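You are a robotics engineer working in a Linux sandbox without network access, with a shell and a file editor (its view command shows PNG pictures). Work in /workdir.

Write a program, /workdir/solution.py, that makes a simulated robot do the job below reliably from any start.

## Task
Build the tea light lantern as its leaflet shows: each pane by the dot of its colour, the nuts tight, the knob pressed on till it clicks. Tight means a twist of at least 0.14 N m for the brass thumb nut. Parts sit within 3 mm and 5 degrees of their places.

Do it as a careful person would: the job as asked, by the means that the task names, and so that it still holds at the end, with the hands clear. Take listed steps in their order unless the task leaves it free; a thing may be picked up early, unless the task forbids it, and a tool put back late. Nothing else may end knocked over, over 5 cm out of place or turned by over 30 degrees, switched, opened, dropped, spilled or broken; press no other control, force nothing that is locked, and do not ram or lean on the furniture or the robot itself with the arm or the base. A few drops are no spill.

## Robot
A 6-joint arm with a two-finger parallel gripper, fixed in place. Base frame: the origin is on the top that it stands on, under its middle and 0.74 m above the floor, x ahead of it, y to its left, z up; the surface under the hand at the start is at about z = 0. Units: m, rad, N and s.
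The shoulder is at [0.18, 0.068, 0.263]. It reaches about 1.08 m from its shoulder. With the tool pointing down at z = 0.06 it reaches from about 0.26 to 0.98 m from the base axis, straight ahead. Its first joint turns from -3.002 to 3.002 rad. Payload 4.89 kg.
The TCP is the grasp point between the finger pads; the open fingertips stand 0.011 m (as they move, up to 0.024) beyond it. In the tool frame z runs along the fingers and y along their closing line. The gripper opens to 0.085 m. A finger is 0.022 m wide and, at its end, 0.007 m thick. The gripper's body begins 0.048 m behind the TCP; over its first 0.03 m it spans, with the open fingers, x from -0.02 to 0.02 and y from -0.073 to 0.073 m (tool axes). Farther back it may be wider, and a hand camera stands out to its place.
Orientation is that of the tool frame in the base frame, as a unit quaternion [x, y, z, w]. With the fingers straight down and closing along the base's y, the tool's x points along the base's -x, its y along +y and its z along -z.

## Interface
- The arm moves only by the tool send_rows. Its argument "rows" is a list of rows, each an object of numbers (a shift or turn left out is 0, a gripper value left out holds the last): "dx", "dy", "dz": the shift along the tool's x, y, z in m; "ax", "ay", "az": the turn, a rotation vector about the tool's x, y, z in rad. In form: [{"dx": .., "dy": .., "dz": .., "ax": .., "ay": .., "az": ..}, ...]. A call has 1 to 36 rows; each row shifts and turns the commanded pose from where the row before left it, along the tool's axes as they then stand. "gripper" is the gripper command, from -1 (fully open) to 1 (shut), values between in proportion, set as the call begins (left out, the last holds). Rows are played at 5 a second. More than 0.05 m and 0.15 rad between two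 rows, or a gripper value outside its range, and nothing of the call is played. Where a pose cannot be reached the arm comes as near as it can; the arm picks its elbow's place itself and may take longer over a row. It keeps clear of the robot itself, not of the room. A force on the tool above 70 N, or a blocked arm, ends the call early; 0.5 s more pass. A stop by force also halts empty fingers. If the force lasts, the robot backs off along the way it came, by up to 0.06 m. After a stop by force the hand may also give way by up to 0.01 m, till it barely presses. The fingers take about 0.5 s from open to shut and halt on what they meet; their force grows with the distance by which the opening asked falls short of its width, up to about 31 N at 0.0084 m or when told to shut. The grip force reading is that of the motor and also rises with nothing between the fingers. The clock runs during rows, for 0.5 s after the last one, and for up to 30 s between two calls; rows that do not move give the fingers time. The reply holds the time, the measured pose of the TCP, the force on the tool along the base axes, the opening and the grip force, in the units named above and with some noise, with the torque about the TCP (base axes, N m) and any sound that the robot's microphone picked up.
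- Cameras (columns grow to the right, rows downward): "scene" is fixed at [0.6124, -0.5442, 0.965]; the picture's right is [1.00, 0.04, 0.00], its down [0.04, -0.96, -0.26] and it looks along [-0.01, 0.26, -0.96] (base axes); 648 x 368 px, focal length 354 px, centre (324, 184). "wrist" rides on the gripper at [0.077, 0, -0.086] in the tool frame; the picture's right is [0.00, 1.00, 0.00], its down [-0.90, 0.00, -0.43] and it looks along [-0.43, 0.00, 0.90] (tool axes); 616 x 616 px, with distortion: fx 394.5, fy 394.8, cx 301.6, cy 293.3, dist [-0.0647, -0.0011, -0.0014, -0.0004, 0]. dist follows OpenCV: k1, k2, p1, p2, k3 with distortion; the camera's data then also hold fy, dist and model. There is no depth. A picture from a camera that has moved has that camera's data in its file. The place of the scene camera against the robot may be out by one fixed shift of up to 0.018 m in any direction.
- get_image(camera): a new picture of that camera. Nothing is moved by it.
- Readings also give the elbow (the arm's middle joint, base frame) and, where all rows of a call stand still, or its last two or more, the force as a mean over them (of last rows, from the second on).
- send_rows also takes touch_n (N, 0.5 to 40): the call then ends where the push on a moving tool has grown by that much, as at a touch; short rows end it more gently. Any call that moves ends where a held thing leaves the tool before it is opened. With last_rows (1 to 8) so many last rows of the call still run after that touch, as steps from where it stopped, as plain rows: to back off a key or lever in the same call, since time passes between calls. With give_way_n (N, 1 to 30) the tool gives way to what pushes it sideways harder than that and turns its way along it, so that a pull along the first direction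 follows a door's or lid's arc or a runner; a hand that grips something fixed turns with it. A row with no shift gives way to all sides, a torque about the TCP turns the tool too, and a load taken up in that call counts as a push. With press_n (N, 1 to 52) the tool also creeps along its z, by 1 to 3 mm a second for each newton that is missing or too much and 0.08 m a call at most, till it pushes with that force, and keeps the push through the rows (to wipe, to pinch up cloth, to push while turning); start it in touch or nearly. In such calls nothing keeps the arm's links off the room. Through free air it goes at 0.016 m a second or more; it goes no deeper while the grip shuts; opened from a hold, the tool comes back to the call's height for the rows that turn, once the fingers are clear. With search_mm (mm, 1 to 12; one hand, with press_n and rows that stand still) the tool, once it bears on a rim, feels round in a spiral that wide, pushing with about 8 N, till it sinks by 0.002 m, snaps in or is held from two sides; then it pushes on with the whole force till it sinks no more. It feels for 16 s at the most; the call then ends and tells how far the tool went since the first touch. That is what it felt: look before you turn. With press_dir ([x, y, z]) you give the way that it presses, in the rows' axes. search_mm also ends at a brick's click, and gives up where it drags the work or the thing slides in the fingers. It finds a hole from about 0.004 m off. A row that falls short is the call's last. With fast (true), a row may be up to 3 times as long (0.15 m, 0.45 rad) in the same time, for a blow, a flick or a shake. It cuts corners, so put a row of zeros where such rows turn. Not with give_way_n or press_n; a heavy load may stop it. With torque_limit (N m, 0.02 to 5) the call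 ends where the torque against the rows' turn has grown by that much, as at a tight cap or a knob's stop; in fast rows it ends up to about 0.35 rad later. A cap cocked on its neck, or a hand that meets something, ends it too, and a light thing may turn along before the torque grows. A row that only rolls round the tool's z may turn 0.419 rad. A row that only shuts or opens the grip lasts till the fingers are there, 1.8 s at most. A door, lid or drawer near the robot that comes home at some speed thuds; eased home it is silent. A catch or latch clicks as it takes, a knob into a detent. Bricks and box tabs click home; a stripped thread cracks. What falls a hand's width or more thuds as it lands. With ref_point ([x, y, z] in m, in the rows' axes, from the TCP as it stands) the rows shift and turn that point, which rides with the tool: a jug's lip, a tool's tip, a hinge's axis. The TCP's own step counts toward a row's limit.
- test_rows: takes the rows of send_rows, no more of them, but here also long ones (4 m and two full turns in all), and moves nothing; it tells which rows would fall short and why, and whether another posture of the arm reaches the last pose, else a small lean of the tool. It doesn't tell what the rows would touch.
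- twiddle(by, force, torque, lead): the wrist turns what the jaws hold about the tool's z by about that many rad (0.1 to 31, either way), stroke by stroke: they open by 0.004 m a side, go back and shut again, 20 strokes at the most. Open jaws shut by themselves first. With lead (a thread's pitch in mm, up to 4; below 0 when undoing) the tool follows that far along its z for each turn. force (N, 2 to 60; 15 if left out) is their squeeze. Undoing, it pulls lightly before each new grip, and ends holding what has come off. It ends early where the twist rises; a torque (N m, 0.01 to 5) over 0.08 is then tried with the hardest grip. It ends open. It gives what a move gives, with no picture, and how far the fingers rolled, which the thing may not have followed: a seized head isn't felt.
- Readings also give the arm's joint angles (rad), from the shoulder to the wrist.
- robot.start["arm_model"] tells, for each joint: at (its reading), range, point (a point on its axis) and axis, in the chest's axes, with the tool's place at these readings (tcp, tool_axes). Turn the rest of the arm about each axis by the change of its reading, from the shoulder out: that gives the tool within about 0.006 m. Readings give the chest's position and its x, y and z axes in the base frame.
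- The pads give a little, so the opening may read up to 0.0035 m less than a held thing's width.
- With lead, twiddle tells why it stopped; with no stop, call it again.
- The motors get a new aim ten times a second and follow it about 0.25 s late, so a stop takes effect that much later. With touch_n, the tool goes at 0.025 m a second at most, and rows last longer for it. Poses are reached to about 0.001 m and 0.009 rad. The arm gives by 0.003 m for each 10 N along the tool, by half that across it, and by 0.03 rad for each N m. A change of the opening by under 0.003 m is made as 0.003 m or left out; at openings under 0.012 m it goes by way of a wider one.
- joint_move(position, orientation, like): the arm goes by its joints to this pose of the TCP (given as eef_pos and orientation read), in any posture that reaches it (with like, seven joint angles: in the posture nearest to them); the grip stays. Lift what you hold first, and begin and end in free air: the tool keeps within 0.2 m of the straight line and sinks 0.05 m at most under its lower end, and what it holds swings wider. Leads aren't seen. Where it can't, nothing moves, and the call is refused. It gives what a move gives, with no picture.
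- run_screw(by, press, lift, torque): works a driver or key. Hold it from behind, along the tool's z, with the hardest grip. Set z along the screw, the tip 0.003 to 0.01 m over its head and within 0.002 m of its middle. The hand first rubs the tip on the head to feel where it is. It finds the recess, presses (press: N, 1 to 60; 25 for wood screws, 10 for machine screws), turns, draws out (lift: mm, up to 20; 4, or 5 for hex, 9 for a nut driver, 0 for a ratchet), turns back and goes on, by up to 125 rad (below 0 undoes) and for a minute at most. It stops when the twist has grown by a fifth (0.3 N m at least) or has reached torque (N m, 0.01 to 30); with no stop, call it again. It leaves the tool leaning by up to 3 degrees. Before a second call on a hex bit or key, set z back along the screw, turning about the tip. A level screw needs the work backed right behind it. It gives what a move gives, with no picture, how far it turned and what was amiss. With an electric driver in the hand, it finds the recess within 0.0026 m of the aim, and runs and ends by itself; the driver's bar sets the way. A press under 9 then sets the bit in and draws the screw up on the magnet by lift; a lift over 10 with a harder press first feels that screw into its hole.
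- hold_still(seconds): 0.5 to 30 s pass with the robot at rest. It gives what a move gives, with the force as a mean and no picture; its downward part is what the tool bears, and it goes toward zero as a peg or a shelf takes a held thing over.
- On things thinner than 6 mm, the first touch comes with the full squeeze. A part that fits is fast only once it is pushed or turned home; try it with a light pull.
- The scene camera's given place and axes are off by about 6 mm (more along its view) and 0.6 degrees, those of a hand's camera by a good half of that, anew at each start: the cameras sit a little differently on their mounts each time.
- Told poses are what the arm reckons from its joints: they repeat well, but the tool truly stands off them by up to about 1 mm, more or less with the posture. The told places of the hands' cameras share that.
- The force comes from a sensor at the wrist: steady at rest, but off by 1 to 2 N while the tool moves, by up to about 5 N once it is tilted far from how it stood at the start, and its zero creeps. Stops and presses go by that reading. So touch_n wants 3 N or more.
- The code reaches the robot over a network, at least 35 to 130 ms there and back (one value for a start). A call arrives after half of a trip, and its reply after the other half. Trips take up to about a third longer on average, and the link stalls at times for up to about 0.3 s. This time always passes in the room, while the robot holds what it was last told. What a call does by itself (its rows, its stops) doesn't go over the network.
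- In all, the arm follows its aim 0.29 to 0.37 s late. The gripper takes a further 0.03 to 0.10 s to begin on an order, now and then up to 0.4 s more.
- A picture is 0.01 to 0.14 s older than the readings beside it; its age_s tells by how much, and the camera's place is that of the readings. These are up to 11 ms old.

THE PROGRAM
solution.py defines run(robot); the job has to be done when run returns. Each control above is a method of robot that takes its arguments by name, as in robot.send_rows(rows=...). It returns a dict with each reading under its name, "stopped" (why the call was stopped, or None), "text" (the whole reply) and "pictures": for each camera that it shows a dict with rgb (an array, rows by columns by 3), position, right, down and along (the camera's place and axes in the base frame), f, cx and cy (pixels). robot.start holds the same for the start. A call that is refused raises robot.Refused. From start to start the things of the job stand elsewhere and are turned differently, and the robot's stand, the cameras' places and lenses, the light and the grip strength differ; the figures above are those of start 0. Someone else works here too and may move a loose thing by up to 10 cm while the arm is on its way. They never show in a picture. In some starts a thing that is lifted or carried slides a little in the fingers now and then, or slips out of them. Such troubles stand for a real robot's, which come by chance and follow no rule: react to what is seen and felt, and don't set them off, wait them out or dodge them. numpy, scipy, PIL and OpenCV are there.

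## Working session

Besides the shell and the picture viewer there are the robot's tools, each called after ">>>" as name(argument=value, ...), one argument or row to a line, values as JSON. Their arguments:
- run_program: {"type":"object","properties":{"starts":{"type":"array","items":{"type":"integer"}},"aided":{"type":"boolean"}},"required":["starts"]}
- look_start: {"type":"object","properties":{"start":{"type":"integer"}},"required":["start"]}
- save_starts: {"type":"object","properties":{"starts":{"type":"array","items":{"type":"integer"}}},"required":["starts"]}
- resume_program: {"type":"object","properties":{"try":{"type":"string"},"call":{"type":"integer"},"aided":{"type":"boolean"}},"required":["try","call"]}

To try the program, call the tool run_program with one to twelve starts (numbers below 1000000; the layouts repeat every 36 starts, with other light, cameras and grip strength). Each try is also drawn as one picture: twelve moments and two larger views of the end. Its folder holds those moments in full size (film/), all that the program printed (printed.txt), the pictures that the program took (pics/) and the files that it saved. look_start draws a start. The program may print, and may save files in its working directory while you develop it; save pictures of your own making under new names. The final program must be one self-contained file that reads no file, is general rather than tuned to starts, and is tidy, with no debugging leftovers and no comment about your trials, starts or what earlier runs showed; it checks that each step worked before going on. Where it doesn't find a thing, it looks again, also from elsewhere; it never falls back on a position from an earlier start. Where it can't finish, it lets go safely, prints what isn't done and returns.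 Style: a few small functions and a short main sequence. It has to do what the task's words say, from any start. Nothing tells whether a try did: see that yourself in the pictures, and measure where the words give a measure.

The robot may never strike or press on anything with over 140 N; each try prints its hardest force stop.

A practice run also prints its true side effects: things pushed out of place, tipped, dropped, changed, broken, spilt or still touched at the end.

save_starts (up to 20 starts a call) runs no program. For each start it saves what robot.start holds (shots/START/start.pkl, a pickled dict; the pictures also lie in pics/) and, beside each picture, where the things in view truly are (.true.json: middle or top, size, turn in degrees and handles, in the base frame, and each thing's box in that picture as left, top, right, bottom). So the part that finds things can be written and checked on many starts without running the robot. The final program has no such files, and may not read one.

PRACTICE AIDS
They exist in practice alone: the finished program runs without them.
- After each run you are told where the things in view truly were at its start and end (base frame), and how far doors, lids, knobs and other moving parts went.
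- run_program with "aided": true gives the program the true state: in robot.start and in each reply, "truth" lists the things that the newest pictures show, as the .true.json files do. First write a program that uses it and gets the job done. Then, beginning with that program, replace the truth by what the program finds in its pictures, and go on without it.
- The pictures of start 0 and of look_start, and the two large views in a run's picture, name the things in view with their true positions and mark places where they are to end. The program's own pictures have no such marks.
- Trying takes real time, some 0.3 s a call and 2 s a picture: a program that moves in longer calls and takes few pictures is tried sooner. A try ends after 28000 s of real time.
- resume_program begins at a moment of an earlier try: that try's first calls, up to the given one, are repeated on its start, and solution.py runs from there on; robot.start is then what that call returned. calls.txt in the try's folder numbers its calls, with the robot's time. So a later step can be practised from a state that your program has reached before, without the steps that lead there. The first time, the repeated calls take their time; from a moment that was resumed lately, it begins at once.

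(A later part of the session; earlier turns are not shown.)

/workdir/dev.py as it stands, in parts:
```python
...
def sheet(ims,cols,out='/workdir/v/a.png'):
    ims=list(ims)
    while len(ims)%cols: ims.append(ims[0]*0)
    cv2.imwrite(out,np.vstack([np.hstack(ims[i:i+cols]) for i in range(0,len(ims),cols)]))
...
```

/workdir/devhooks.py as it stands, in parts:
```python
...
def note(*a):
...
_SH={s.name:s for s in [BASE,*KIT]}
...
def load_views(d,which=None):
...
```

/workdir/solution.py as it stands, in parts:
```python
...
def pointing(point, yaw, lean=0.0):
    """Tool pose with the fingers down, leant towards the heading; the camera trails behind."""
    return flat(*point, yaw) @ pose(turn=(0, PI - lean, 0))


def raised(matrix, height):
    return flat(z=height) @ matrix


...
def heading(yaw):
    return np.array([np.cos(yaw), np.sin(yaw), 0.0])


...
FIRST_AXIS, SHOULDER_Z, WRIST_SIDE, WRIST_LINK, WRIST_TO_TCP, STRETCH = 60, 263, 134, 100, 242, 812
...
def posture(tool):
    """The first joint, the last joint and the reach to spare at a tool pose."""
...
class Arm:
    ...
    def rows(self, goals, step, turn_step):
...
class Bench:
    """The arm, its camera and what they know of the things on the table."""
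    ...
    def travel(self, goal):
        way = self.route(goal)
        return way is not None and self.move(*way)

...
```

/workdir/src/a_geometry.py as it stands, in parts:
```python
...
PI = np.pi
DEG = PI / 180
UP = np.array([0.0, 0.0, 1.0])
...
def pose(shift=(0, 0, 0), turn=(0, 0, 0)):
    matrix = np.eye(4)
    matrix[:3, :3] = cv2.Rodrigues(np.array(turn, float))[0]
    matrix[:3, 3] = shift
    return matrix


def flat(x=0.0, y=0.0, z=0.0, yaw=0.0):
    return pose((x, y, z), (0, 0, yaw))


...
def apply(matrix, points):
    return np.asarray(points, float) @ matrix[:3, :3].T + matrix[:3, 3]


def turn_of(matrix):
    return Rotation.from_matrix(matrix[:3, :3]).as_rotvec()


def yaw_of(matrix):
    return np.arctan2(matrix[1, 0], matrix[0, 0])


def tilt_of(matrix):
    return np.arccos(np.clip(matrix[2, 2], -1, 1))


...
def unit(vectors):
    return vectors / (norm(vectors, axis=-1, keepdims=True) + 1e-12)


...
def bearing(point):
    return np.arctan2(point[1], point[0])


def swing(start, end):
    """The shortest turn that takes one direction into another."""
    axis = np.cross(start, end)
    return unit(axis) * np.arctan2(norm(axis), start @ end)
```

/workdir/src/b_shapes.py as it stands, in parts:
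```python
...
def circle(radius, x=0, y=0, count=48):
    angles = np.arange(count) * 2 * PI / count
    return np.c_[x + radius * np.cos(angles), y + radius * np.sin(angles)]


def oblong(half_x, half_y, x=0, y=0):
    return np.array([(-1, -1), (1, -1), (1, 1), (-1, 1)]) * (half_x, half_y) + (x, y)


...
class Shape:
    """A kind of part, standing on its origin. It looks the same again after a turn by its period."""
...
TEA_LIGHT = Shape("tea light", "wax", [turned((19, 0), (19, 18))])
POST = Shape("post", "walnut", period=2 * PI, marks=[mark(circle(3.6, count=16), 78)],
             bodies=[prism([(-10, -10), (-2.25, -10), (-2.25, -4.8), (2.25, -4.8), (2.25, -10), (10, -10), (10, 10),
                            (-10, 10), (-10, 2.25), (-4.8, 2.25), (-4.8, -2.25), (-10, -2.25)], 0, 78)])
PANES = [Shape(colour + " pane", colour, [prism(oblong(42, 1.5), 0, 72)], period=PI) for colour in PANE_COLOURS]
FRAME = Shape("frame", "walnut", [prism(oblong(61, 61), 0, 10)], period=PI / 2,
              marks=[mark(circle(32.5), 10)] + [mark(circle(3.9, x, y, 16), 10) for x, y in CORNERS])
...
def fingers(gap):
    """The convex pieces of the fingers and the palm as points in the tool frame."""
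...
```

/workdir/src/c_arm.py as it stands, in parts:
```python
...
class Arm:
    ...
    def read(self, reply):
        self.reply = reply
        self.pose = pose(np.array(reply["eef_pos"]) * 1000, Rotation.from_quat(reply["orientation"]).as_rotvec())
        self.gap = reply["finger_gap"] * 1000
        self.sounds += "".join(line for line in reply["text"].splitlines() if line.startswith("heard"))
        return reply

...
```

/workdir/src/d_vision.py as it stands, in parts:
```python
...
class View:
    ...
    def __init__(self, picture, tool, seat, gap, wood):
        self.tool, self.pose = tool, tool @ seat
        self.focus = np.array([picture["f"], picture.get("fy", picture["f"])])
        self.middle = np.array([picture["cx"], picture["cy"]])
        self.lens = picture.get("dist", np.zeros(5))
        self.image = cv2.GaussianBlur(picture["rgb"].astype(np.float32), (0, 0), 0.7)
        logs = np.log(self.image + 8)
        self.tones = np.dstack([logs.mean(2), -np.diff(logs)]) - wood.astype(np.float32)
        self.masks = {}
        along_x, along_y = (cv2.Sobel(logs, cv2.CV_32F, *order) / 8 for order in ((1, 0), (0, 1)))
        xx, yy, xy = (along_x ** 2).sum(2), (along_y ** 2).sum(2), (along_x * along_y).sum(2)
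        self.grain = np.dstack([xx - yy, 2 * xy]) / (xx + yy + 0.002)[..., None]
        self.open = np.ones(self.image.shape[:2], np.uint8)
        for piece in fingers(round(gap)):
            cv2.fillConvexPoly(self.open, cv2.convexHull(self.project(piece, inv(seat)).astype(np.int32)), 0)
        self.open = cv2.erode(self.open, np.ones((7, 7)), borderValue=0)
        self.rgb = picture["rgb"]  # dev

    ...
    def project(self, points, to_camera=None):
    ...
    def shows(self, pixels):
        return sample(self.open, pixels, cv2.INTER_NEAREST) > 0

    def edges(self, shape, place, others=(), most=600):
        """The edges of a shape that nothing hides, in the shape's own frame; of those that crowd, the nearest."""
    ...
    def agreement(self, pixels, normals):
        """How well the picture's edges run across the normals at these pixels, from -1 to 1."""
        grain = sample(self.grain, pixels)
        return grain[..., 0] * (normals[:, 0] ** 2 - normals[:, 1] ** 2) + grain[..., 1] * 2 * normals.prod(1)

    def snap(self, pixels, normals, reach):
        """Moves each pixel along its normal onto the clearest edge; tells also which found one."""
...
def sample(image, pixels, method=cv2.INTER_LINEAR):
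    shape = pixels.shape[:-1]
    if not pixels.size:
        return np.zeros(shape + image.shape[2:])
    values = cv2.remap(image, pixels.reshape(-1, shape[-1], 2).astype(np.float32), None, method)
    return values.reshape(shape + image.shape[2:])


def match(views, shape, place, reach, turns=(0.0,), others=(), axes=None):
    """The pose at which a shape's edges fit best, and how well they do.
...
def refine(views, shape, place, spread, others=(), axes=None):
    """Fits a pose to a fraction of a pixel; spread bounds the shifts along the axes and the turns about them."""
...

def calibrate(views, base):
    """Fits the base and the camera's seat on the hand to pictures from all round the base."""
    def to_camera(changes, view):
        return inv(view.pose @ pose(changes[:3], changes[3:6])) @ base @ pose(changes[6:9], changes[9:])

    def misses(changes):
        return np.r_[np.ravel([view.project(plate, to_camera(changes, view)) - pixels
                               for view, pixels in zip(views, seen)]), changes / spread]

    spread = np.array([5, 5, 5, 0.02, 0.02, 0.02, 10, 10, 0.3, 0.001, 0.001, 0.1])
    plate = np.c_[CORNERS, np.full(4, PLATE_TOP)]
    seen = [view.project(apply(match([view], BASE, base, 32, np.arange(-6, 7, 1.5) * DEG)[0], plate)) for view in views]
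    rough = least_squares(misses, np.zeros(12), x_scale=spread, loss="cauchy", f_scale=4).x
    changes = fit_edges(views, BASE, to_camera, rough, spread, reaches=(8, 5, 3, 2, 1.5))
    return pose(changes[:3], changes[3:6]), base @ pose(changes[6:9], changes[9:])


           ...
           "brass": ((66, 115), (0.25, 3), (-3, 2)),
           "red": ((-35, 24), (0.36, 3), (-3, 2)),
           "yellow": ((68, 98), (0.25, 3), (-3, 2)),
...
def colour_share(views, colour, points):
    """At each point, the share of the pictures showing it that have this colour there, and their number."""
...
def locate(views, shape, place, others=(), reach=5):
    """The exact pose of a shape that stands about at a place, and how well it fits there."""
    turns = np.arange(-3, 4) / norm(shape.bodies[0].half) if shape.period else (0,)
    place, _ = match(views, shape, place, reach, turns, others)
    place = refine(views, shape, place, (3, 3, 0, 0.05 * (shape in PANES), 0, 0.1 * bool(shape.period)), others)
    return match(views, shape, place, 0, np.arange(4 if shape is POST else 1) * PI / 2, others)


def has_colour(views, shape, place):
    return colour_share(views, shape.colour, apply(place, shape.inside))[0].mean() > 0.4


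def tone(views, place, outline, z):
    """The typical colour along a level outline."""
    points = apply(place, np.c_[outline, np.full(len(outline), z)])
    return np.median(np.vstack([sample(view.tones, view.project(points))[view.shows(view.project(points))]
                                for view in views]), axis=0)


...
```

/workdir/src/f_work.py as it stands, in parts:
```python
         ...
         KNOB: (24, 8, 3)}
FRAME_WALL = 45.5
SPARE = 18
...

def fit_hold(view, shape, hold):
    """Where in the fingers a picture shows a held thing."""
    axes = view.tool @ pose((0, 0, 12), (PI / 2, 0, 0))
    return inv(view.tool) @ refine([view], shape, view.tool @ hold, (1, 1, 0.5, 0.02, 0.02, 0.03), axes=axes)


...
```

View /workdir/v/a.png

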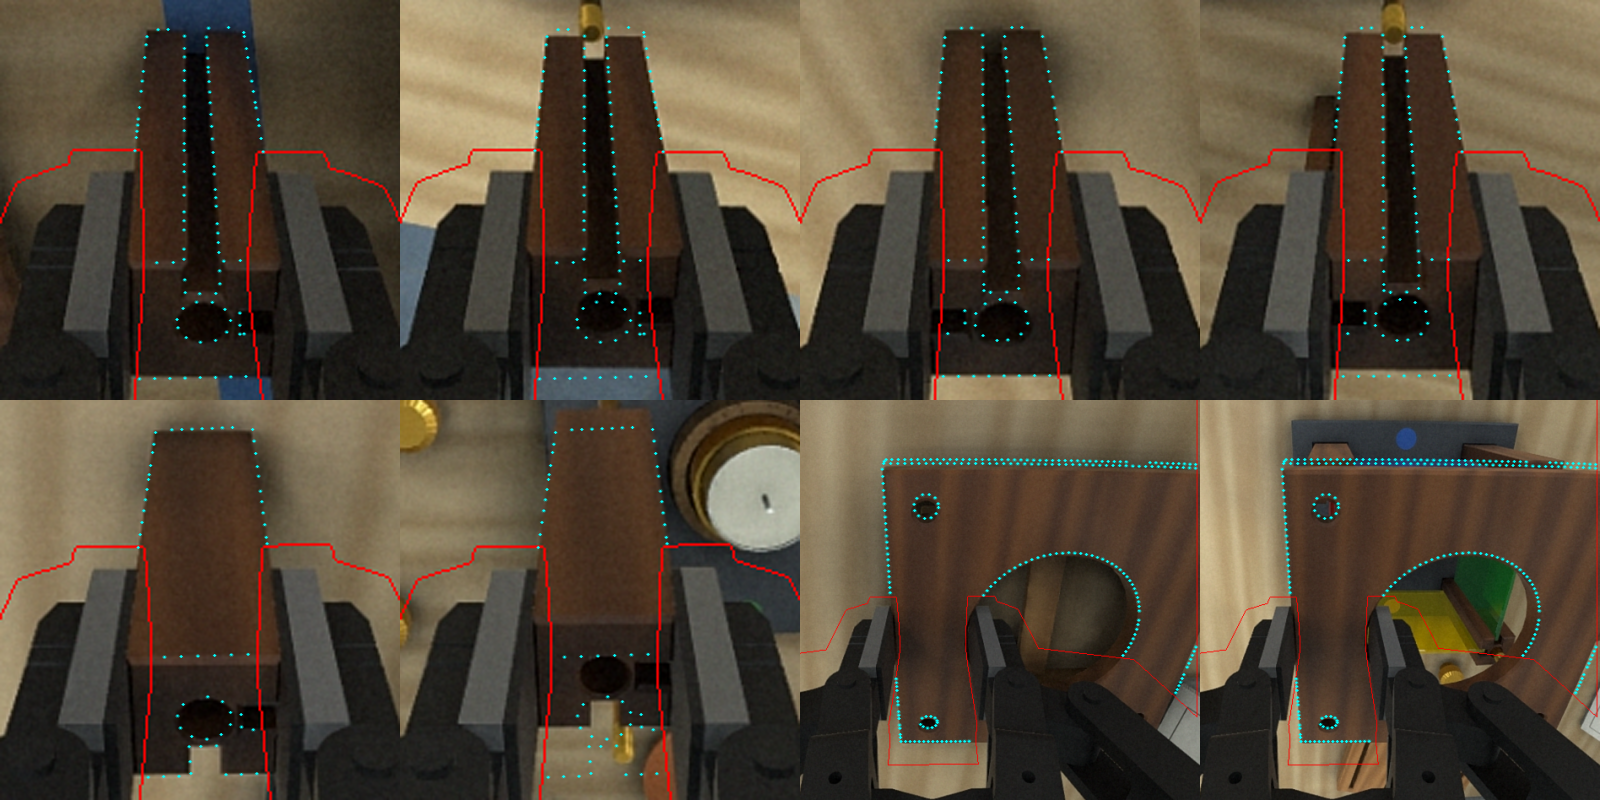

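```bash
cd /workdir && python - <<'E'
p='src/d_vision.py'; s=open(p).read()
s=s.replace('''def calibrate(views, base):''','''class Imprint:
    """The edges of a thing just where one picture shows them, to be looked for in later pictures."""

    def __init__(self, view, shape, place):
        points, directions = view.edges(shape, place)
        to_camera = inv(view.pose) @ place
        pixels, normals = view.normals(apply(place, points), directions @ place[:3, :3].T)
        snapped, found = view.snap(pixels, normals, 2.5)
        found &= view.agreement(snapped, normals) > 0.25
        shifts = (snapped - pixels) / view.focus * apply(to_camera, points)[:, 2:]
        self.points, self.directions = (points + shifts @ to_camera[:2, :3])[found], directions[found]

    def outline(self, eye):
        return self.points, self.directions

    def distance(self, points):
        return np.ones(points.shape[:-1])


def follow(view, imprint, hold):
    """Where a held thing is now, after any slide or swivel between the pads, and how well it fits there."""
    place, pads = view.tool @ hold, view.tool @ pose((0, 0, 12), (PI / 2, 0, 0))
    points, directions = view.edges(imprint, place, most=120)
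    shifts = np.array(list(itertools.product(np.arange(-12, 12.1, 0.5), np.arange(-5, 17, 0.75)))) @ pads[:3, :2].T
    best, best_score = place, -1.0
    for turn in np.arange(-12, 12.1, 0.75) * DEG:
        trial = pads @ flat(yaw=turn) @ inv(pads) @ place
        _, normals = view.normals(apply(trial, points), directions @ trial[:3, :3].T)
        scores = view.agreement(view.project(apply(trial, points) + shifts[:, None]), normals).mean(1)
        scores -= 0.012 * norm(shifts[:, :2], axis=1) + 0.003 * abs(shifts[:, 2]) + 0.4 * abs(turn)
        if scores.max() > best_score:
            best, best_score = pose(shifts[scores.argmax()]) @ trial, scores.max()
    place = refine([view], imprint, best, (0.3, 0.5, 0.2, 0.005, 0.005, 0.01), axes=pads)
    return inv(view.tool) @ place, match([view], imprint, place, 0)[1]


def calibrate(views, base):''')
s=s.replace('''    return match(views, shape, place, 0, np.arange(4 if shape is POST else 1) * PI / 2, others)


def has_colour(views, shape, place):
    return colour_share(views, shape.colour, apply(place, shape.inside))[0].mean() > 0.4
''','''    if shape is POST:
        place = max((place @ flat(yaw=k * PI / 2) for k in range(4)), key=lambda turn: grooves_show(views, turn))
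    return match(views, shape, place, 0, others=others)


def grooves_show(views, place):
    """How much the two places on a post's top where its grooves should be differ from the wood beside them."""
    notch, wood = oblong(0.8, 0.8, -7.3), np.vstack([oblong(0.8, 0.8, -7, y) for y in (-5.3, 5.3)])
    return sum(norm(tone([view], side, notch, POST.height) - tone([view], side, wood, POST.height))
               for view in views for side in (place, place @ flat(yaw=PI / 2)))


def has_colour(views, shape, place):
    """Whether the pictures show a shape's colour at a pose; for a pane, more of it than of any other pane's."""
    shares = {colour: colour_share(views, colour, apply(place, shape.inside))[0].mean()
              for colour in (PANE_COLOURS if shape in PANES else [shape.colour])}
    return shares[shape.colour] == max(shares.values()) > (0.15 if shape in PANES else 0.4)
''')
s=s.replace('''    points = apply(place, np.c_[outline, np.full(len(outline), z)])
    return np.median(np.vstack([sample(view.tones, view.project(points))[view.shows(view.project(points))]
                                for view in views]), axis=0)
''','''    points = apply(place, np.c_[outline, np.full(len(outline), z)])
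    return np.median(np.vstack([sample(view.tones, view.project(points)) for view in views]), axis=0)
''')
s=s.replace('"red": ((-35, 24), (0.36, 3), (-3, 2))','"red": ((-35, 36), (0.38, 3), (-3, 2))')
open(p,'w').write(s)
p='src/f_work.py'; s=open(p).read()
s=s.replace('''def fit_hold(''','''def squared(shape, hold):
    """A hold as the shut pads enforce it: midway between them, with its faces flat on them."""
    closing = np.round(hold[1, :3]) if shape.period else unit(hold[1, :3] * (1, 1, 0))
    pads = flat(z=12)
    hold = pads @ pose(turn=swing(hold[:3, :3] @ closing, np.array([0, 1.0, 0]))) @ inv(pads) @ hold
    hold[1, 3] = np.sign(hold[1, 3]) * FRAME_WALL * (shape is FRAME)
    return hold


def fit_hold(''').replace('FRAME_WALL = 45.5','FRAME_WALL = 45.8')
open(p,'w').write(s)
E
cat > e9.py <<'E'
from dev import *
from dev import _SH
for d in sys.argv[2:]:
    n=len(glob.glob(d+'/view*.pkl')); M=[pickle.load(open(d+'/view%03d.pkl'%k,'rb')) for k in range(1,n+1)]
    for k in range(7,n-1):
        m=M[k]
        if not m['held'] or sys.argv[1] not in m['held'] or M[k-1]['held'] or M[k-1]['gap']>60: continue
        sh=_SH[m['held']]; vs=load_views(d,[k,k+1,k+2]); v=vs[0]
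        h=squared(sh,m['hold'])
        if sh not in PANES: h=inv(v.tool)@refine([v],sh,v.tool@h,(2,0.3,0,0,0,0),axes=flat(*v.tool[:3,3],yaw_of(v.tool)))
        im=Imprint(v,sh,v.tool@h)
        for v in vs[1:]:
            if not v.meta['held']: continue
            t0=time.time(); h2,sc=follow(v,im,h); t0=time.time()-t0
            tr=[t for t in v.meta['truth'] if sh.name in t['name']]; c=apply(v.tool@h2,UP*(14 if sh is TEA_LIGHT else sh.height/2)); t=min(tr,key=lambda t:norm(np.array(t['centre'])*1000-c))
            print(d[-7:],v.number,sh.name,len(im.points),'foot',(h2-h)[:3,3],turn_of(h2@inv(h))/DEG,'score %.2f'%sc,'truth',v.tool[:3,:3].T@(np.array(t['centre'])*1000-c),t['tilt'],'est tilt %.1f'%(tilt_of(v.tool@h2)/DEG),'%.1fs'%t0)
E
python e9.py "" runs/016_start33 runs/016_start5
```

```text
start33 18 coaster 143 foot [-0.03 -0.02  0.05] [ 0.14 -0.16 -0.06] score 0.55 truth [0.41 0.96 0.01] 0 est tilt 0.2 0.2s
start33 19 coaster 143 foot [ 0.04 -0.02 -0.07] [ 0.07  0.05 -0.02] score 0.64 truth [ 0.17  0.56 -0.19] 0 est tilt 0.1 0.2s
start33 33 holder 93 foot [-1.07  0.13  3.17] [ 0.05  1.52 -0.02] score 0.56 truth [ 1.55  0.8  -3.33] 0 est tilt 1.5 0.2s
start33 34 holder 93 foot [ 0.93  0.03 -2.51] [-0.21 -0.96 -0.02] score 0.60 truth [-0.39  0.68  2.45] 0 est tilt 1.0 0.2s
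start33 39 tea light 63 foot [ 0.07 -0.01 -0.17] [ 0.02 -0.06 -0.  ] score 0.59 truth [1.18 0.94 0.06] 0 est tilt 0.2 0.2s
start33 40 tea light 63 foot [ 0.05  0.   -0.03] [ 0.32 -0.04 -0.01] score 0.63 truth [ 1.23  1.02 -0.38] 0 est tilt 0.3 0.2s
start33 45 post 91 foot [-1.44  0.23  1.46] [-0.19 -0.97  0.12] score 0.64 truth [ 0.41  0.6  -0.73] 1 est tilt 1.1 0.2s
start33 46 post 91 foot [-1.2   0.26  0.55] [-0.23 -1.44  0.03] score 0.64 truth [-0.15  0.27  0.  ] 1 est tilt 1.6 0.2s
start33 51 post 97 foot [-2.01 -0.08  1.32] [ 0.05 -1.99 -0.03] score 0.64 truth [ 1.25 -0.46 -1.09] 2 est tilt 2.0 0.2s
start33 52 post 97 foot [-1.83 -0.14  0.84] [ 0.11 -2.19  0.02] score 0.65 truth [ 1.11 -0.13 -0.53] 2 est tilt 2.1 0.2s
start33 57 post 62 foot [-0.13  0.01  0.12] [ 0.01 -0.05  0.07] score 0.52 truth [ 0.41 -0.73 -0.41] 0 est tilt 0.2 0.2s
start33 58 post 62 foot [-0.22  0.1   0.59] [-0.06  0.26  0.03] score 0.53 truth [ 0.4  -0.01 -1.06] 0 est tilt 0.2 0.2s
start33 63 post 94 foot [ 0.01 -0.07 -0.18] [ 0.12 -0.14 -0.05] score 0.62 truth [-0.29  0.34  0.21] 1 est tilt 0.5 0.2s
start33 64 post 94 foot [-0.13 -0.07  0.21] [0.13 0.04 0.08] score 0.65 truth [-0.65 -0.36 -0.18] 1 est tilt 0.3 0.2s
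_start5 16 coaster 156 foot [ 0.   -0.03 -0.05] [-0.07 -0.06  0.07] score 0.64 truth [ 1.07  0.87 -0.04] 0 est tilt 0.3 0.2s
_start5 17 coaster 156 foot [ 0.02 -0.01 -0.1 ] [-0.06 -0.04 -0.01] score 0.71 truth [0.53 0.07 0.11] 0 est tilt 0.3 0.2s
_start5 22 holder 97 foot [-0.07 -0.    0.05] [-0.   -0.16 -0.02] score 0.60 truth [0.78 0.32 0.43] 0 est tilt 0.7 0.2s
_start5 23 holder 97 foot [ 0.2   0.01 -0.26] [-0.06  0.14 -0.01] score 0.62 truth [1.04 0.87 0.13] 0 est tilt 0.6 0.2s
_start5 28 tea light 60 foot [ 0.38  0.04 -0.57] [0.06 1.47 0.01] score 0.53 truth [ 2.04 -0.36  0.59] 0 est tilt 1.6 0.2s
_start5 29 tea light 60 foot [ 0.2   0.04 -0.25] [-0.11  0.47 -0.01] score 0.61 truth [1.38 0.25 0.15] 0 est tilt 0.6 0.2s
_start5 47 post 93 foot [-0.16  0.03  0.32] [-0.04  0.1  -0.  ] score 0.63 truth [ 0.7  -0.51  0.21] 1 est tilt 0.5 0.2s
_start5 48 post 93 foot [-0.09  0.03  0.06] [-0.   -0.03 -0.13] score 0.64 truth [ 0.14 -0.97  0.55] 1 est tilt 0.4 0.2s
_start5 53 post 61 foot [1.1  0.15 9.97] [-0.17  1.21 -0.08] score 0.51 truth [-0.    0.86 -0.36] 2 est tilt 1.8 0.2s
_start5 54 post 61 foot [1.03 0.15 9.96] [-0.16  1.14  0.  ] score 0.52 truth [-0.49  0.91 -0.65] 1 est tilt 0.4 0.2s
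_start5 59 post 96 foot [-0.11  0.01 -0.02] [-0.01 -0.14 -0.02] score 0.65 truth [-1.13  0.78  0.24] 0 est tilt 0.2 0.2s
_start5 60 post 96 foot [-0.1   0.05 -0.03] [-0.05 -0.12 -0.02] score 0.65 truth [-1.04  0.92  0.64] 0 est tilt 0.3 0.2s
_start5 67 post 84 foot [ 0.03 -0.01  0.37] [-0.01  0.21 -0.04] score 0.66 truth [-0.81  1.2  -0.18] 0 est tilt 0.1 0.2s
_start5 68 post 84 foot [-0.08  0.02  0.03] [-0.02 -0.04 -0.1 ] score 0.65 truth [-0.03  0.29 -0.07] 0 est tilt 0.2 0.2s
_start5 73 red pane 37 foot [-0.53 -0.05 -1.28] [ 0.18 -0.66  0.01] score 0.47 truth [ 0.81 -0.04  1.7 ] 0 est tilt 0.8 0.1s
_start5 74 red pane 37 foot [0.91 0.02 1.09] [-0.04  0.84  0.03] score 0.47 truth [ 0.4   0.52 -0.65] 0 est tilt 1.0 0.1s
_start5 83 yellow pane 36 foot [ 0.11  0.1  -1.94] [-0.11  0.24 -0.01] score 0.49 truth [-0.6   0.78  1.72] 0 est tilt 0.3 0.1s
_start5 84 yellow pane 36 foot [0.04 0.07 0.35] [-0.09  0.02 -0.05] score 0.50 truth [-0.64 -0.06  0.14] 0 est tilt 0.2 0.1s
_start5 97 green pane 37 foot [-0.24  0.01  0.25] [ 0.12 -0.06 -0.11] score 0.47 truth [ 0.95 -0.13 -0.02] 0 est tilt 0.2 0.1s
_start5 98 green pane 37 foot [-0.36 -0.04 -0.4 ] [ 0.13 -0.27 -0.05] score 0.48 truth [0.13 0.7  0.89] 2 est tilt 1.5 0.1s
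_start5 108 blue pane 37 foot [-0.73  0.16  0.95] [-0.09 -0.87  0.04] score 0.46 truth [ 0.23  0.06 -0.72] 0 est tilt 0.8 0.1s
_start5 109 blue pane 37 foot [-1.03  0.14  0.09] [-0.06 -0.62  0.08] score 0.45 truth [0.89 0.37 0.45] 0 est tilt 0.6 0.1s
_start5 114 frame 193 foot [-1.17 -0.2   1.44] [ 0.42 -0.23 -0.04] score 0.55 truth [ 0.77  0.43 -1.97] 0 est tilt 0.6 0.3s
_start5 115 frame 193 foot [-1.17 -0.19  1.34] [ 0.31 -0.22 -0.03] score 0.50 truth [ 0.49  0.06 -1.14] 1 est tilt 1.6 0.3s
```

```bash
cd /workdir && python - <<'E'
p='src/d_vision.py'; s=open(p).read()
a=s.index('def follow('); b=s.index('def calibrate(')
s=s[:a]+'''def follow(view, imprint, hold):
    """Where a held thing is now, after any slide or swivel between the pads, and how well it fits there.

    Of the changes that explain the picture, a small one and one straight down are preferred.
    """
    place, closing = view.tool @ hold, view.tool[:3, 1]
    pads = flat(*apply(view.tool, (0, 0, 15)), bearing(closing) + PI / 2) @ pose(turn=(PI / 2, 0, 0))
    points, directions = view.edges(imprint, place, most=120)
    slides = np.array(list(itertools.product(np.arange(-10, 10.1, 0.5), np.arange(-18, 6.1, 0.75))))
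    shifts, unlikely = slides @ pads[:3, :2].T, abs(slides) @ (0.025, 0.004)
    best, best_score = place, -1.0
    for turn in np.arange(-12, 12.1, 0.75) * DEG:
        trial = pads @ flat(yaw=turn) @ inv(pads) @ place
        _, normals = view.normals(apply(trial, points), directions @ trial[:3, :3].T)
        scores = view.agreement(view.project(apply(trial, points) + shifts[:, None]), normals).mean(1)
        scores -= unlikely + 0.5 * abs(turn)
        if scores.max() > best_score:
            best, best_score = pose(shifts[scores.argmax()]) @ trial, scores.max()
    place = refine([view], imprint, best, (0.04, 0.3, 0.1, 0.003, 0.003, 0.004), axes=pads)
    return inv(view.tool) @ place, match([view], imprint, place, 0)[1]


'''+s[b:]
open(p,'w').write(s)
E
python e9.py "" runs/016_start33 runs/016_start5 | cut -c1-130
```

```text
start33 18 coaster 143 foot [-0.01 -0.03  0.01] [ 0.04 -0.04 -0.02] score 0.55 truth [0.39 0.97 0.06] 0 est tilt 0.0 0.2s
start33 19 coaster 143 foot [ 0.01 -0.02 -0.04] [ 0.06  0.02 -0.01] score 0.64 truth [ 0.19  0.56 -0.22] 0 est tilt 0.1 0.2s
start33 33 holder 93 foot [-0.07  0.    0.06] [ 0.05 -0.28 -0.01] score 0.55 truth [ 0.34  0.93 -0.21] 0 est tilt 0.3 0.2s
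start33 34 holder 93 foot [ 0.01  0.02 -0.02] [-0.07 -0.01 -0.  ] score 0.59 truth [ 0.63  0.67 -0.03] 0 est tilt 0.2 0.2s
start33 39 tea light 63 foot [ 0.01 -0.   -0.08] [ 0.   -0.02 -0.  ] score 0.59 truth [ 1.25  0.94 -0.03] 0 est tilt 0.2 0.2s
start33 40 tea light 63 foot [0.02 0.02 0.02] [ 0.1   0.03 -0.  ] score 0.62 truth [ 1.27  1.06 -0.42] 0 est tilt 0.3 0.2s
start33 45 post 91 foot [-1.12  0.22  0.41] [-0.21 -1.47  0.05] score 0.64 truth [-0.24  0.62  0.3 ] 1 est tilt 1.6 0.2s
start33 46 post 91 foot [-1.38  0.27  0.95] [-0.21 -1.27  0.03] score 0.64 truth [ 0.14  0.25 -0.39] 1 est tilt 1.4 0.2s
start33 51 post 97 foot [-2.15 -0.11  1.51] [ 0.09 -1.97 -0.  ] score 0.63 truth [ 1.4  -0.45 -1.28] 2 est tilt 1.9 0.2s
start33 52 post 97 foot [-2.14 -0.13  1.49] [ 0.12 -1.96  0.02] score 0.66 truth [ 1.58 -0.15 -1.17] 2 est tilt 1.8 0.2s
start33 57 post 62 foot [-0.08  0.05  0.03] [-0.03 -0.08  0.03] score 0.52 truth [ 0.34 -0.75 -0.32] 0 est tilt 0.1 0.1s
start33 58 post 62 foot [ 0.01  0.11 -0.01] [-0.09  0.01 -0.  ] score 0.53 truth [ 0.    0.   -0.46] 0 est tilt 0.1 0.1s
start33 63 post 94 foot [-0.04 -0.04  0.01] [ 0.1  -0.04 -0.03] score 0.63 truth [-0.17  0.33  0.02] 1 est tilt 0.4 0.2s
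start33 64 post 94 foot [-0.04 -0.05  0.01] [ 0.09 -0.04  0.01] score 0.64 truth [-0.79 -0.36  0.03] 1 est tilt 0.4 0.2s
_start5 16 coaster 156 foot [-0.01 -0.03 -0.04] [-0.05 -0.06  0.03] score 0.64 truth [ 1.08  0.86 -0.05] 0 est tilt 0.2 0.2s
_start5 17 coaster 156 foot [ 0.01 -0.01 -0.08] [-0.04 -0.04 -0.  ] score 0.71 truth [0.55 0.07 0.09] 0 est tilt 0.3 0.2s
_start5 22 holder 97 foot [-0.02 -0.   -0.  ] [-0.   -0.08 -0.01] score 0.59 truth [0.74 0.32 0.48] 0 est tilt 0.7 0.2s
_start5 23 holder 97 foot [-0.    0.   -0.02] [-0.01 -0.06 -0.  ] score 0.62 truth [ 1.22  0.88 -0.11] 0 est tilt 0.6 0.2s
_start5 28 tea light 60 foot [ 0.53  0.05 -0.75] [-0.01  1.56  0.  ] score 0.53 truth [ 1.92 -0.35  0.76] 0 est tilt 1.7 0.1s
_start5 29 tea light 60 foot [ 0.12  0.03 -0.17] [-0.07  0.32 -0.  ] score 0.61 truth [1.42 0.25 0.07] 0 est tilt 0.5 0.1s
_start5 47 post 93 foot [-0.31  0.02  0.54] [-0.03  0.15  0.01] score 0.64 truth [ 0.89 -0.5  -0.02] 1 est tilt 0.5 0.2s
_start5 48 post 93 foot [-0.05  0.01  0.  ] [ 0.01 -0.04 -0.04] score 0.63 truth [ 0.1  -0.96  0.61] 1 est tilt 0.4 0.2s
_start5 53 post 61 foot [1.14 0.13 9.71] [-0.14  1.09 -0.01] score 0.51 truth [-0.13  0.87 -0.1 ] 2 est tilt 1.7 0.2s
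_start5 54 post 61 foot [1.51 0.08 9.57] [-0.08  1.27  0.  ] score 0.52 truth [-0.89  0.93 -0.26] 1 est tilt 0.6 0.2s
_start5 59 post 96 foot [-0.12  0.01  0.02] [-0.01 -0.11 -0.01] score 0.65 truth [-1.11  0.78  0.2 ] 0 est tilt 0.2 0.2s
_start5 60 post 96 foot [-0.1   0.04  0.01] [-0.05 -0.09 -0.01] score 0.65 truth [-1.02  0.92  0.6 ] 0 est tilt 0.3 0.2s
_start5 67 post 84 foot [ 0.07 -0.01  0.12] [-0.01  0.08 -0.03] score 0.65 truth [-0.94  1.2   0.06] 0 est tilt 0.1 0.2s
_start5 68 post 84 foot [-0.02  0.01 -0.01] [-0.02 -0.02 -0.05] score 0.65 truth [-0.07  0.3  -0.03] 0 est tilt 0.2 0.2s
_start5 73 red pane 37 foot [-0.86 -0.11 -1.36] [ 0.18 -0.86  0.09] score 0.48 truth [1.03 0.01 1.77] 0 est tilt 0.9 0.1s
_start5 74 red pane 37 foot [0.88 0.06 1.41] [-0.06  0.86 -0.01] score 0.47 truth [ 0.44  0.5  -0.97] 0 est tilt 1.0 0.1s
_start5 83 yellow pane 36 foot [ 0.05  0.07 -1.5 ] [-0.08  0.06 -0.02] score 0.49 truth [-0.65  0.79  1.29] 0 est tilt 0.2 0.1s
_start5 84 yellow pane 36 foot [0.1  0.06 0.66] [-0.08  0.09 -0.04] score 0.50 truth [-0.65 -0.04 -0.17] 0 est tilt 0.2 0.1s
_start5 97 green pane 37 foot [ 0.05 -0.1   0.66] [ 0.16  0.06 -0.01] score 0.49 truth [ 0.73 -0.04 -0.42] 0 est tilt 0.2 0.1s
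_start5 98 green pane 37 foot [ 0.06 -0.1  -0.07] [0.15 0.06 0.02] score 0.46 truth [-0.07  0.76  0.55] 2 est tilt 1.8 0.1s
_start5 108 blue pane 37 foot [ 0.02  0.15 -0.09] [-0.09  0.02  0.07] score 0.47 truth [0.04 0.07 0.33] 0 est tilt 0.5 0.1s
_start5 109 blue pane 37 foot [-0.87  0.14 -1.43] [-0.08 -0.85  0.1 ] score 0.47 truth [0.58 0.37 1.96] 0 est tilt 0.8 0.1s
_start5 114 frame 193 foot [-1.02 -0.09  0.75] [-0.17 -0.15 -0.03] score 0.52 truth [ 0.63  0.37 -1.27] 0 est tilt 0.6 0.2s
_start5 115 frame 193 foot [-1.05 -0.17  1.15] [ 0.33 -0.1  -0.01] score 0.48 truth [ 0.39  0.03 -0.96] 1 est tilt 1.6 0.2s
```

```bash
cd /workdir && python - <<'E'
from dev import *
from dev import _SH
d='runs/016_start5'; ims=[]
for ks in ((72,73),(82,83),(96,97),(107,108)):
    a,b=load_views(d,ks); sh=_SH[b.meta['held']]; h=squared(sh,b.meta['hold']); im=Imprint(a,sh,a.tool@h)
    for v in (a,b):
        img=cv2.resize(v.rgb[170:540,262:346,::-1],None,fx=2.5,fy=2.5,interpolation=cv2.INTER_CUBIC)
        for q in (v.project(apply(v.tool@h,im.points))-(262,170)+.5)*2.5-.5: cv2.circle(img,tuple(int(round(x)) for x in q),1,(255,255,0),-1)
        m=cv2.resize(v.open[170:540,262:346],None,fx=2.5,fy=2.5,interpolation=cv2.INTER_NEAREST); cs,_=cv2.findContours(m,cv2.RETR_LIST,cv2.CHAIN_APPROX_NONE); cv2.drawContours(img,cs,-1,(0,0,255),1)
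        ims.append(img)
sheet(ims,8)
E
```

```text
(no output)
```

View /workdir/v/a.png

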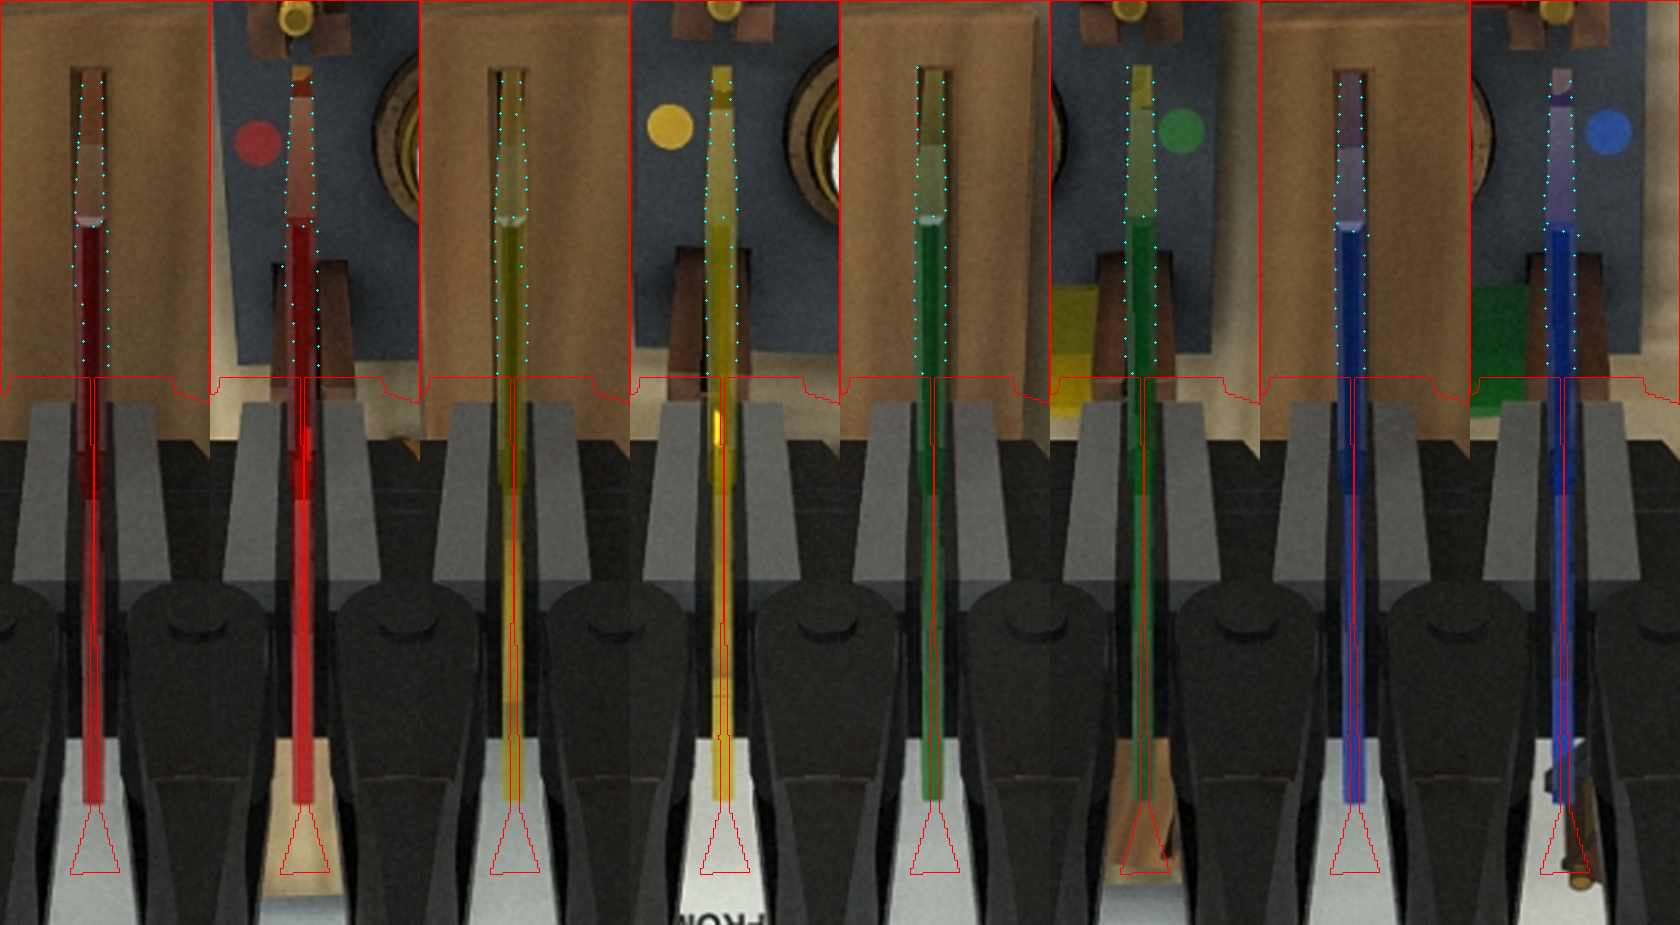

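```bash
cd /workdir && python - <<'E'
p='src/b_shapes.py'; s=open(p).read()
s=s.replace('''FRAME = Shape(''','''PANE_ENDS = Shape("pane seen edge on", None, PANES[0].bodies)
PANE_ENDS.edges = np.array([(41.8 * x, 0, 36 + 35.8 * z, 0, 1, 0, x, 0, 0, 0, 0, z) for x in (-1, 1) for z in (-1, 1)])
FRAME = Shape(''',1)
open(p,'w').write(s)
p='src/d_vision.py'; s=open(p).read()
s=s.replace("for piece in fingers(round(gap)):","for piece in fingers(round(gap) + 2):")
s=s.replace('''    return inv(view.tool) @ place, match([view], imprint, place, 0)[1]
''','''    return inv(view.tool) @ place, best_score
''')
open(p,'w').write(s)
E
cat > e10.py <<'E'
from dev import *
from dev import _SH
for d in sys.argv[2:]:
    n=len(glob.glob(d+'/view*.pkl')); M=[pickle.load(open(d+'/view%03d.pkl'%k,'rb')) for k in range(1,n+1)]
    for k in range(7,n-1):
        m=M[k]
        if not m['held'] or sys.argv[1] not in m['held'] or M[k-1]['held'] or M[k-1]['gap']>60: continue
        sh=_SH[m['held']]; vs=load_views(d,[k,k+1,k+2]); v=vs[0]
        h=squared(sh,m['hold'])
        im=PANE_ENDS if sh in PANES else Imprint(v,sh,v.tool@h)
        for v in vs[1:]:
            if not v.meta['held']: continue
            out=[]
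            for dx,dz,a in ((0,0,0),(0,9,0),(0,4,3),(3,0,0),(0,0,-6),(-4,5,0)):
                pads=flat(*apply(v.tool,(0,0,15)),bearing(v.tool[:3,1])+PI/2)@pose(turn=(PI/2,0,0))
                h0=inv(v.tool)@pads@flat(dx,dz,0,a*DEG)@inv(pads)@v.tool@h
                h2,sc=follow(v,im,h0); out.append('%5.1f %5.1f %5.1f (%.2f)'%((h2-h)[0,3],(h2-h)[2,3],turn_of(h2@inv(h))[1]/DEG,sc))
            print(d[-3:],v.number,sh.name[:4],' |'.join(out))
E
python e10.py pane runs/016_start5;  python e10.py post runs/016_start5 | head -4;  python e10.py o runs/016_start33 | head -4
```

```text
rt5 73 red    1.0  -0.7  -0.0 (0.94) |  1.1  -0.7   0.7 (0.92) |  0.8  -0.3   0.6 (0.93) |  1.0  -0.7  -0.0 (0.92) |  1.0  -0.7  -0.0 (0.89) | -6.3   4.2  -2.9 (0.85)
rt5 74 red    0.5  -0.1   0.5 (0.89) |  0.5  -0.1   0.6 (0.85) |  0.4  -0.2   0.2 (0.86) |  6.3  -4.1   3.2 (0.86) |  0.5  -0.1   0.5 (0.83) |-10.6   6.3  -6.0 (0.78)
rt5 83 yell   0.8  -0.8   0.8 (0.95) |  0.6  -0.7   0.7 (0.91) |  1.1  -1.0   0.9 (0.92) |  0.8  -0.8   0.8 (0.87) |  0.8  -0.8   0.8 (0.89) | -8.7   5.3  -3.9 (0.84)
rt5 84 yell   0.8  -0.8   0.8 (0.93) |  0.7  -0.6   0.7 (0.90) |  1.1  -1.0   0.9 (0.89) |  0.8  -0.8   0.8 (0.85) |  0.8  -0.8   0.8 (0.87) | -0.3   0.1   0.2 (0.80)
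rt5 97 gree   0.8  -0.6   0.8 (0.91) |  0.6  -0.6   0.7 (0.87) |  0.4  -0.2   0.7 (0.87) |  0.5  -0.5  -0.0 (0.84) |  0.8  -0.6   0.8 (0.85) |  0.7  -0.5   0.8 (0.80)
rt5 98 gree  -0.8   0.0  -0.7 (0.80) | -1.0   0.8   0.0 (0.75) |  4.3  -2.7   2.7 (0.77) |  9.2  -6.3   4.4 (0.75) | -0.8   0.0  -0.7 (0.76) | -8.5   5.1  -4.6 (0.76)
rt5 108 blue   0.3   0.8   0.7 (0.61) | -4.5  -7.4  -4.6 (0.69) | -4.8  -7.3  -4.7 (0.72) |  4.6  17.3  -2.3 (0.60) |  0.3   0.8   0.7 (0.56) | -4.9  -7.1  -4.7 (0.70)
rt5 109 blue   0.7   0.0   0.7 (0.94) |  0.6   0.1   0.7 (0.89) |  0.4   0.4   0.7 (0.89) |  2.0  -0.8   1.5 (0.87) |  0.7   0.0   0.7 (0.89) |-10.4  -0.7  -6.8 (0.83)
rt5 47 post  -0.4   0.5   0.1 (0.85) | -0.2  -0.2  -0.2 (0.82) | -0.1  -0.4  -0.3 (0.82) |  0.4  -1.2  -0.6 (0.79) | -0.2  -0.0  -0.2 (0.81) | -1.9   4.5   2.0 (0.82)
rt5 48 post  -0.1  -0.0  -0.1 (0.86) | -0.1  -0.0  -0.1 (0.82) |  0.1  -0.3  -0.1 (0.83) |  0.6  -1.8  -0.8 (0.81) | -0.1  -0.0  -0.1 (0.82) | -2.0   4.4   1.9 (0.82)
rt5 53 post   1.2   9.7   1.1 (0.72) |  1.4   9.2   1.0 (0.65) |  1.3   9.5   1.1 (0.73) |  1.5   9.1   1.0 (0.65) |  1.2   9.7   1.1 (0.70) |  0.1  13.1   2.6 (0.62)
rt5 54 post   1.6   9.6   1.3 (0.69) |  1.6   8.9   0.9 (0.66) |  1.2  10.1   1.3 (0.71) |  1.9   8.1   0.7 (0.66) |  1.1  10.0   1.2 (0.68) |  0.1  13.2   2.7 (0.63)
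t33 18 coas   0.0  -0.0   0.0 (0.69) |  0.0  -0.0   0.0 (0.64) |  0.2  -0.3   0.4 (0.70) |  0.0  -0.0   0.0 (0.64) |  0.0  -0.0   0.0 (0.68) |  0.0  -0.0  -0.0 (0.59)
t33 19 coas   0.0  -0.0   0.0 (0.80) |  0.0  -0.0   0.0 (0.75) |  0.2  -0.3   0.2 (0.78) |  0.0  -0.0   0.0 (0.75) |  0.0  -0.0   0.0 (0.78) |  0.0  -0.0   0.0 (0.70)
t33 33 hold  -0.0   0.0  -0.0 (0.76) | -0.0   0.0  -0.0 (0.73) |  0.2  -0.2   0.1 (0.72) | -0.0   0.0  -0.0 (0.69) | -0.1   0.0  -0.3 (0.72) | -1.8   4.1   0.8 (0.68)
t33 34 hold  -0.0  -0.0  -0.0 (0.78) | -0.0  -0.0  -0.0 (0.77) |  0.2  -0.2   0.1 (0.75) |  0.5  -0.6   0.3 (0.72) | -0.1   0.0  -0.3 (0.74) | -1.3   3.4   1.1 (0.71)
```

```bash
cd /workdir && cat > t2.py <<'E'

def run(robot):
    b=Bench(robot); _bench[0]=b; b.lantern.pose=flat(536,-245)
    b.travel(pointing(heading(-0.66)*480+UP*200,-0.66)); base=b.arm.aim
    for x,y in ((174,-135),(140,-100),(170,-20),(100,-200)):
        bd=bearing((x-60,y))
        for lean in (-30,-42,-54,-66):
            row=[]
            for dy in (-60,-30,0,30,60):
                tool=pointing((x,y,10),bd+dy*DEG,lean*DEG)@flat(z=-22); res=''
                for way in ([raised(tool,140),tool],[tool@flat(z=-150),tool]):
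                    t=robot.test_rows(rows=b.arm.rows(way,150,0.7)[:36])['text'] if False else robot.test_rows(rows=b.arm.rows(way,150,0.7)[:36])
                    ok='would fall short' not in t; res+='Y' if ok else 'n'
                    if not ok and dy==0 and lean in(-42,-54): print(x,y,lean,len(b.arm.rows(way,150,0.7)),t[:260].replace('\n',' '))
                f,r,s=posture(tool); wr=norm((tool[:2,3]-WRIST_TO_TCP*tool[:2,2])-(FIRST_AXIS,0))
                row.append('%s w%.0f r%.1f'%(res,wr,r))
            note(x,y,lean,' | '.join(row)[:89])
E
cat src/*.py devhooks.py t2.py > solution.py
```

```text
(no output)
```

>>> run_program(
  starts=[2],
)

```text
start 2: the program crashed; ended at 4 s after 17 calls; force stops 0; side effects: none; picture: runs/017_start2/film.png
truly, at the start (base frame, m): slate lantern base middle [0.536, -0.245, 0.056], turned -62.0 degrees; cork coaster middle [0.363, -0.054, 0.007], turned -99.0 degrees; tea light holder middle [0.217, -0.093, 0.007], turned -139.0 degrees; white tea light middle [0.634, -0.097, 0.014], turned -34.0 degrees; grooved post middle [0.427, -0.382, 0.039], turned -165.0 degrees; grooved post middle [0.274, -0.166, 0.039], turned 93.0 degrees; grooved post middle [0.308, -0.097, 0.039], turned 130.0 degrees; grooved post middle [0.538, -0.077, 0.039], turned -16.0 degrees; red pane middle [0.783, -0.397, 0.042], turned -35.0 degrees; yellow pane middle [0.735, -0.465, 0.042], turned -35.0 degrees; green pane middle [0.807, -0.364, 0.042], turned -35.0 degrees; blue pane middle [0.758, -0.433, 0.042], turned -35.0 degrees; top frame middle [0.476, 0.023, 0.017], turned -52.0 degrees; copper vent cowl middle [0.69, -0.172, 0.025], turned -118.0 degrees; brass thumb nut middle [0.683, -0.505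, 0.009], turned 154.0 degrees; brass thumb nut middle [0.647, -0.341, 0.009], turned 45.0 degrees
truly, at the end (base frame, m): slate lantern base middle [0.536, -0.245, 0.056], turned -62.0 degrees; cork coaster middle [0.363, -0.054, 0.007], turned -99.0 degrees; tea light holder middle [0.217, -0.093, 0.007], turned -139.0 degrees; white tea light middle [0.634, -0.097, 0.014], turned -34.0 degrees; grooved post middle [0.427, -0.382, 0.039], turned -165.0 degrees; grooved post middle [0.274, -0.166, 0.039], turned 93.0 degrees; grooved post middle [0.308, -0.097, 0.039], turned 130.0 degrees; grooved post middle [0.538, -0.077, 0.039], turned -16.0 degrees; red pane middle [0.783, -0.397, 0.042], turned -35.0 degrees; yellow pane middle [0.735, -0.465, 0.042], turned -35.0 degrees; blue pane middle [0.758, -0.433, 0.042], turned -35.0 degrees; top frame middle [0.476, 0.023, 0.017], turned -52.0 degrees; copper vent cowl middle [0.69, -0.172, 0.025], turned -118.0 degrees; brass thumb nut middle [0.683, -0.505, 0.009], turned 154.0 degrees; brass thumb nut middle [0.647, -0.341, 0.009], turned 45.0 degrees; brass thumb nut middle [0.63, -0.397, 0.009], turned -41.0 degrees
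Traceback (most recent call last):
  File "solution.py", line 1363, in run
    if not ok and dy==0 and lean in(-42,-54): print(x,y,lean,len(b.arm.rows(way,150,0.7)),t[:260].replace('\n',' '))
                                                                                          ~^^^^^^
KeyError: slice(None, 260, None)
```

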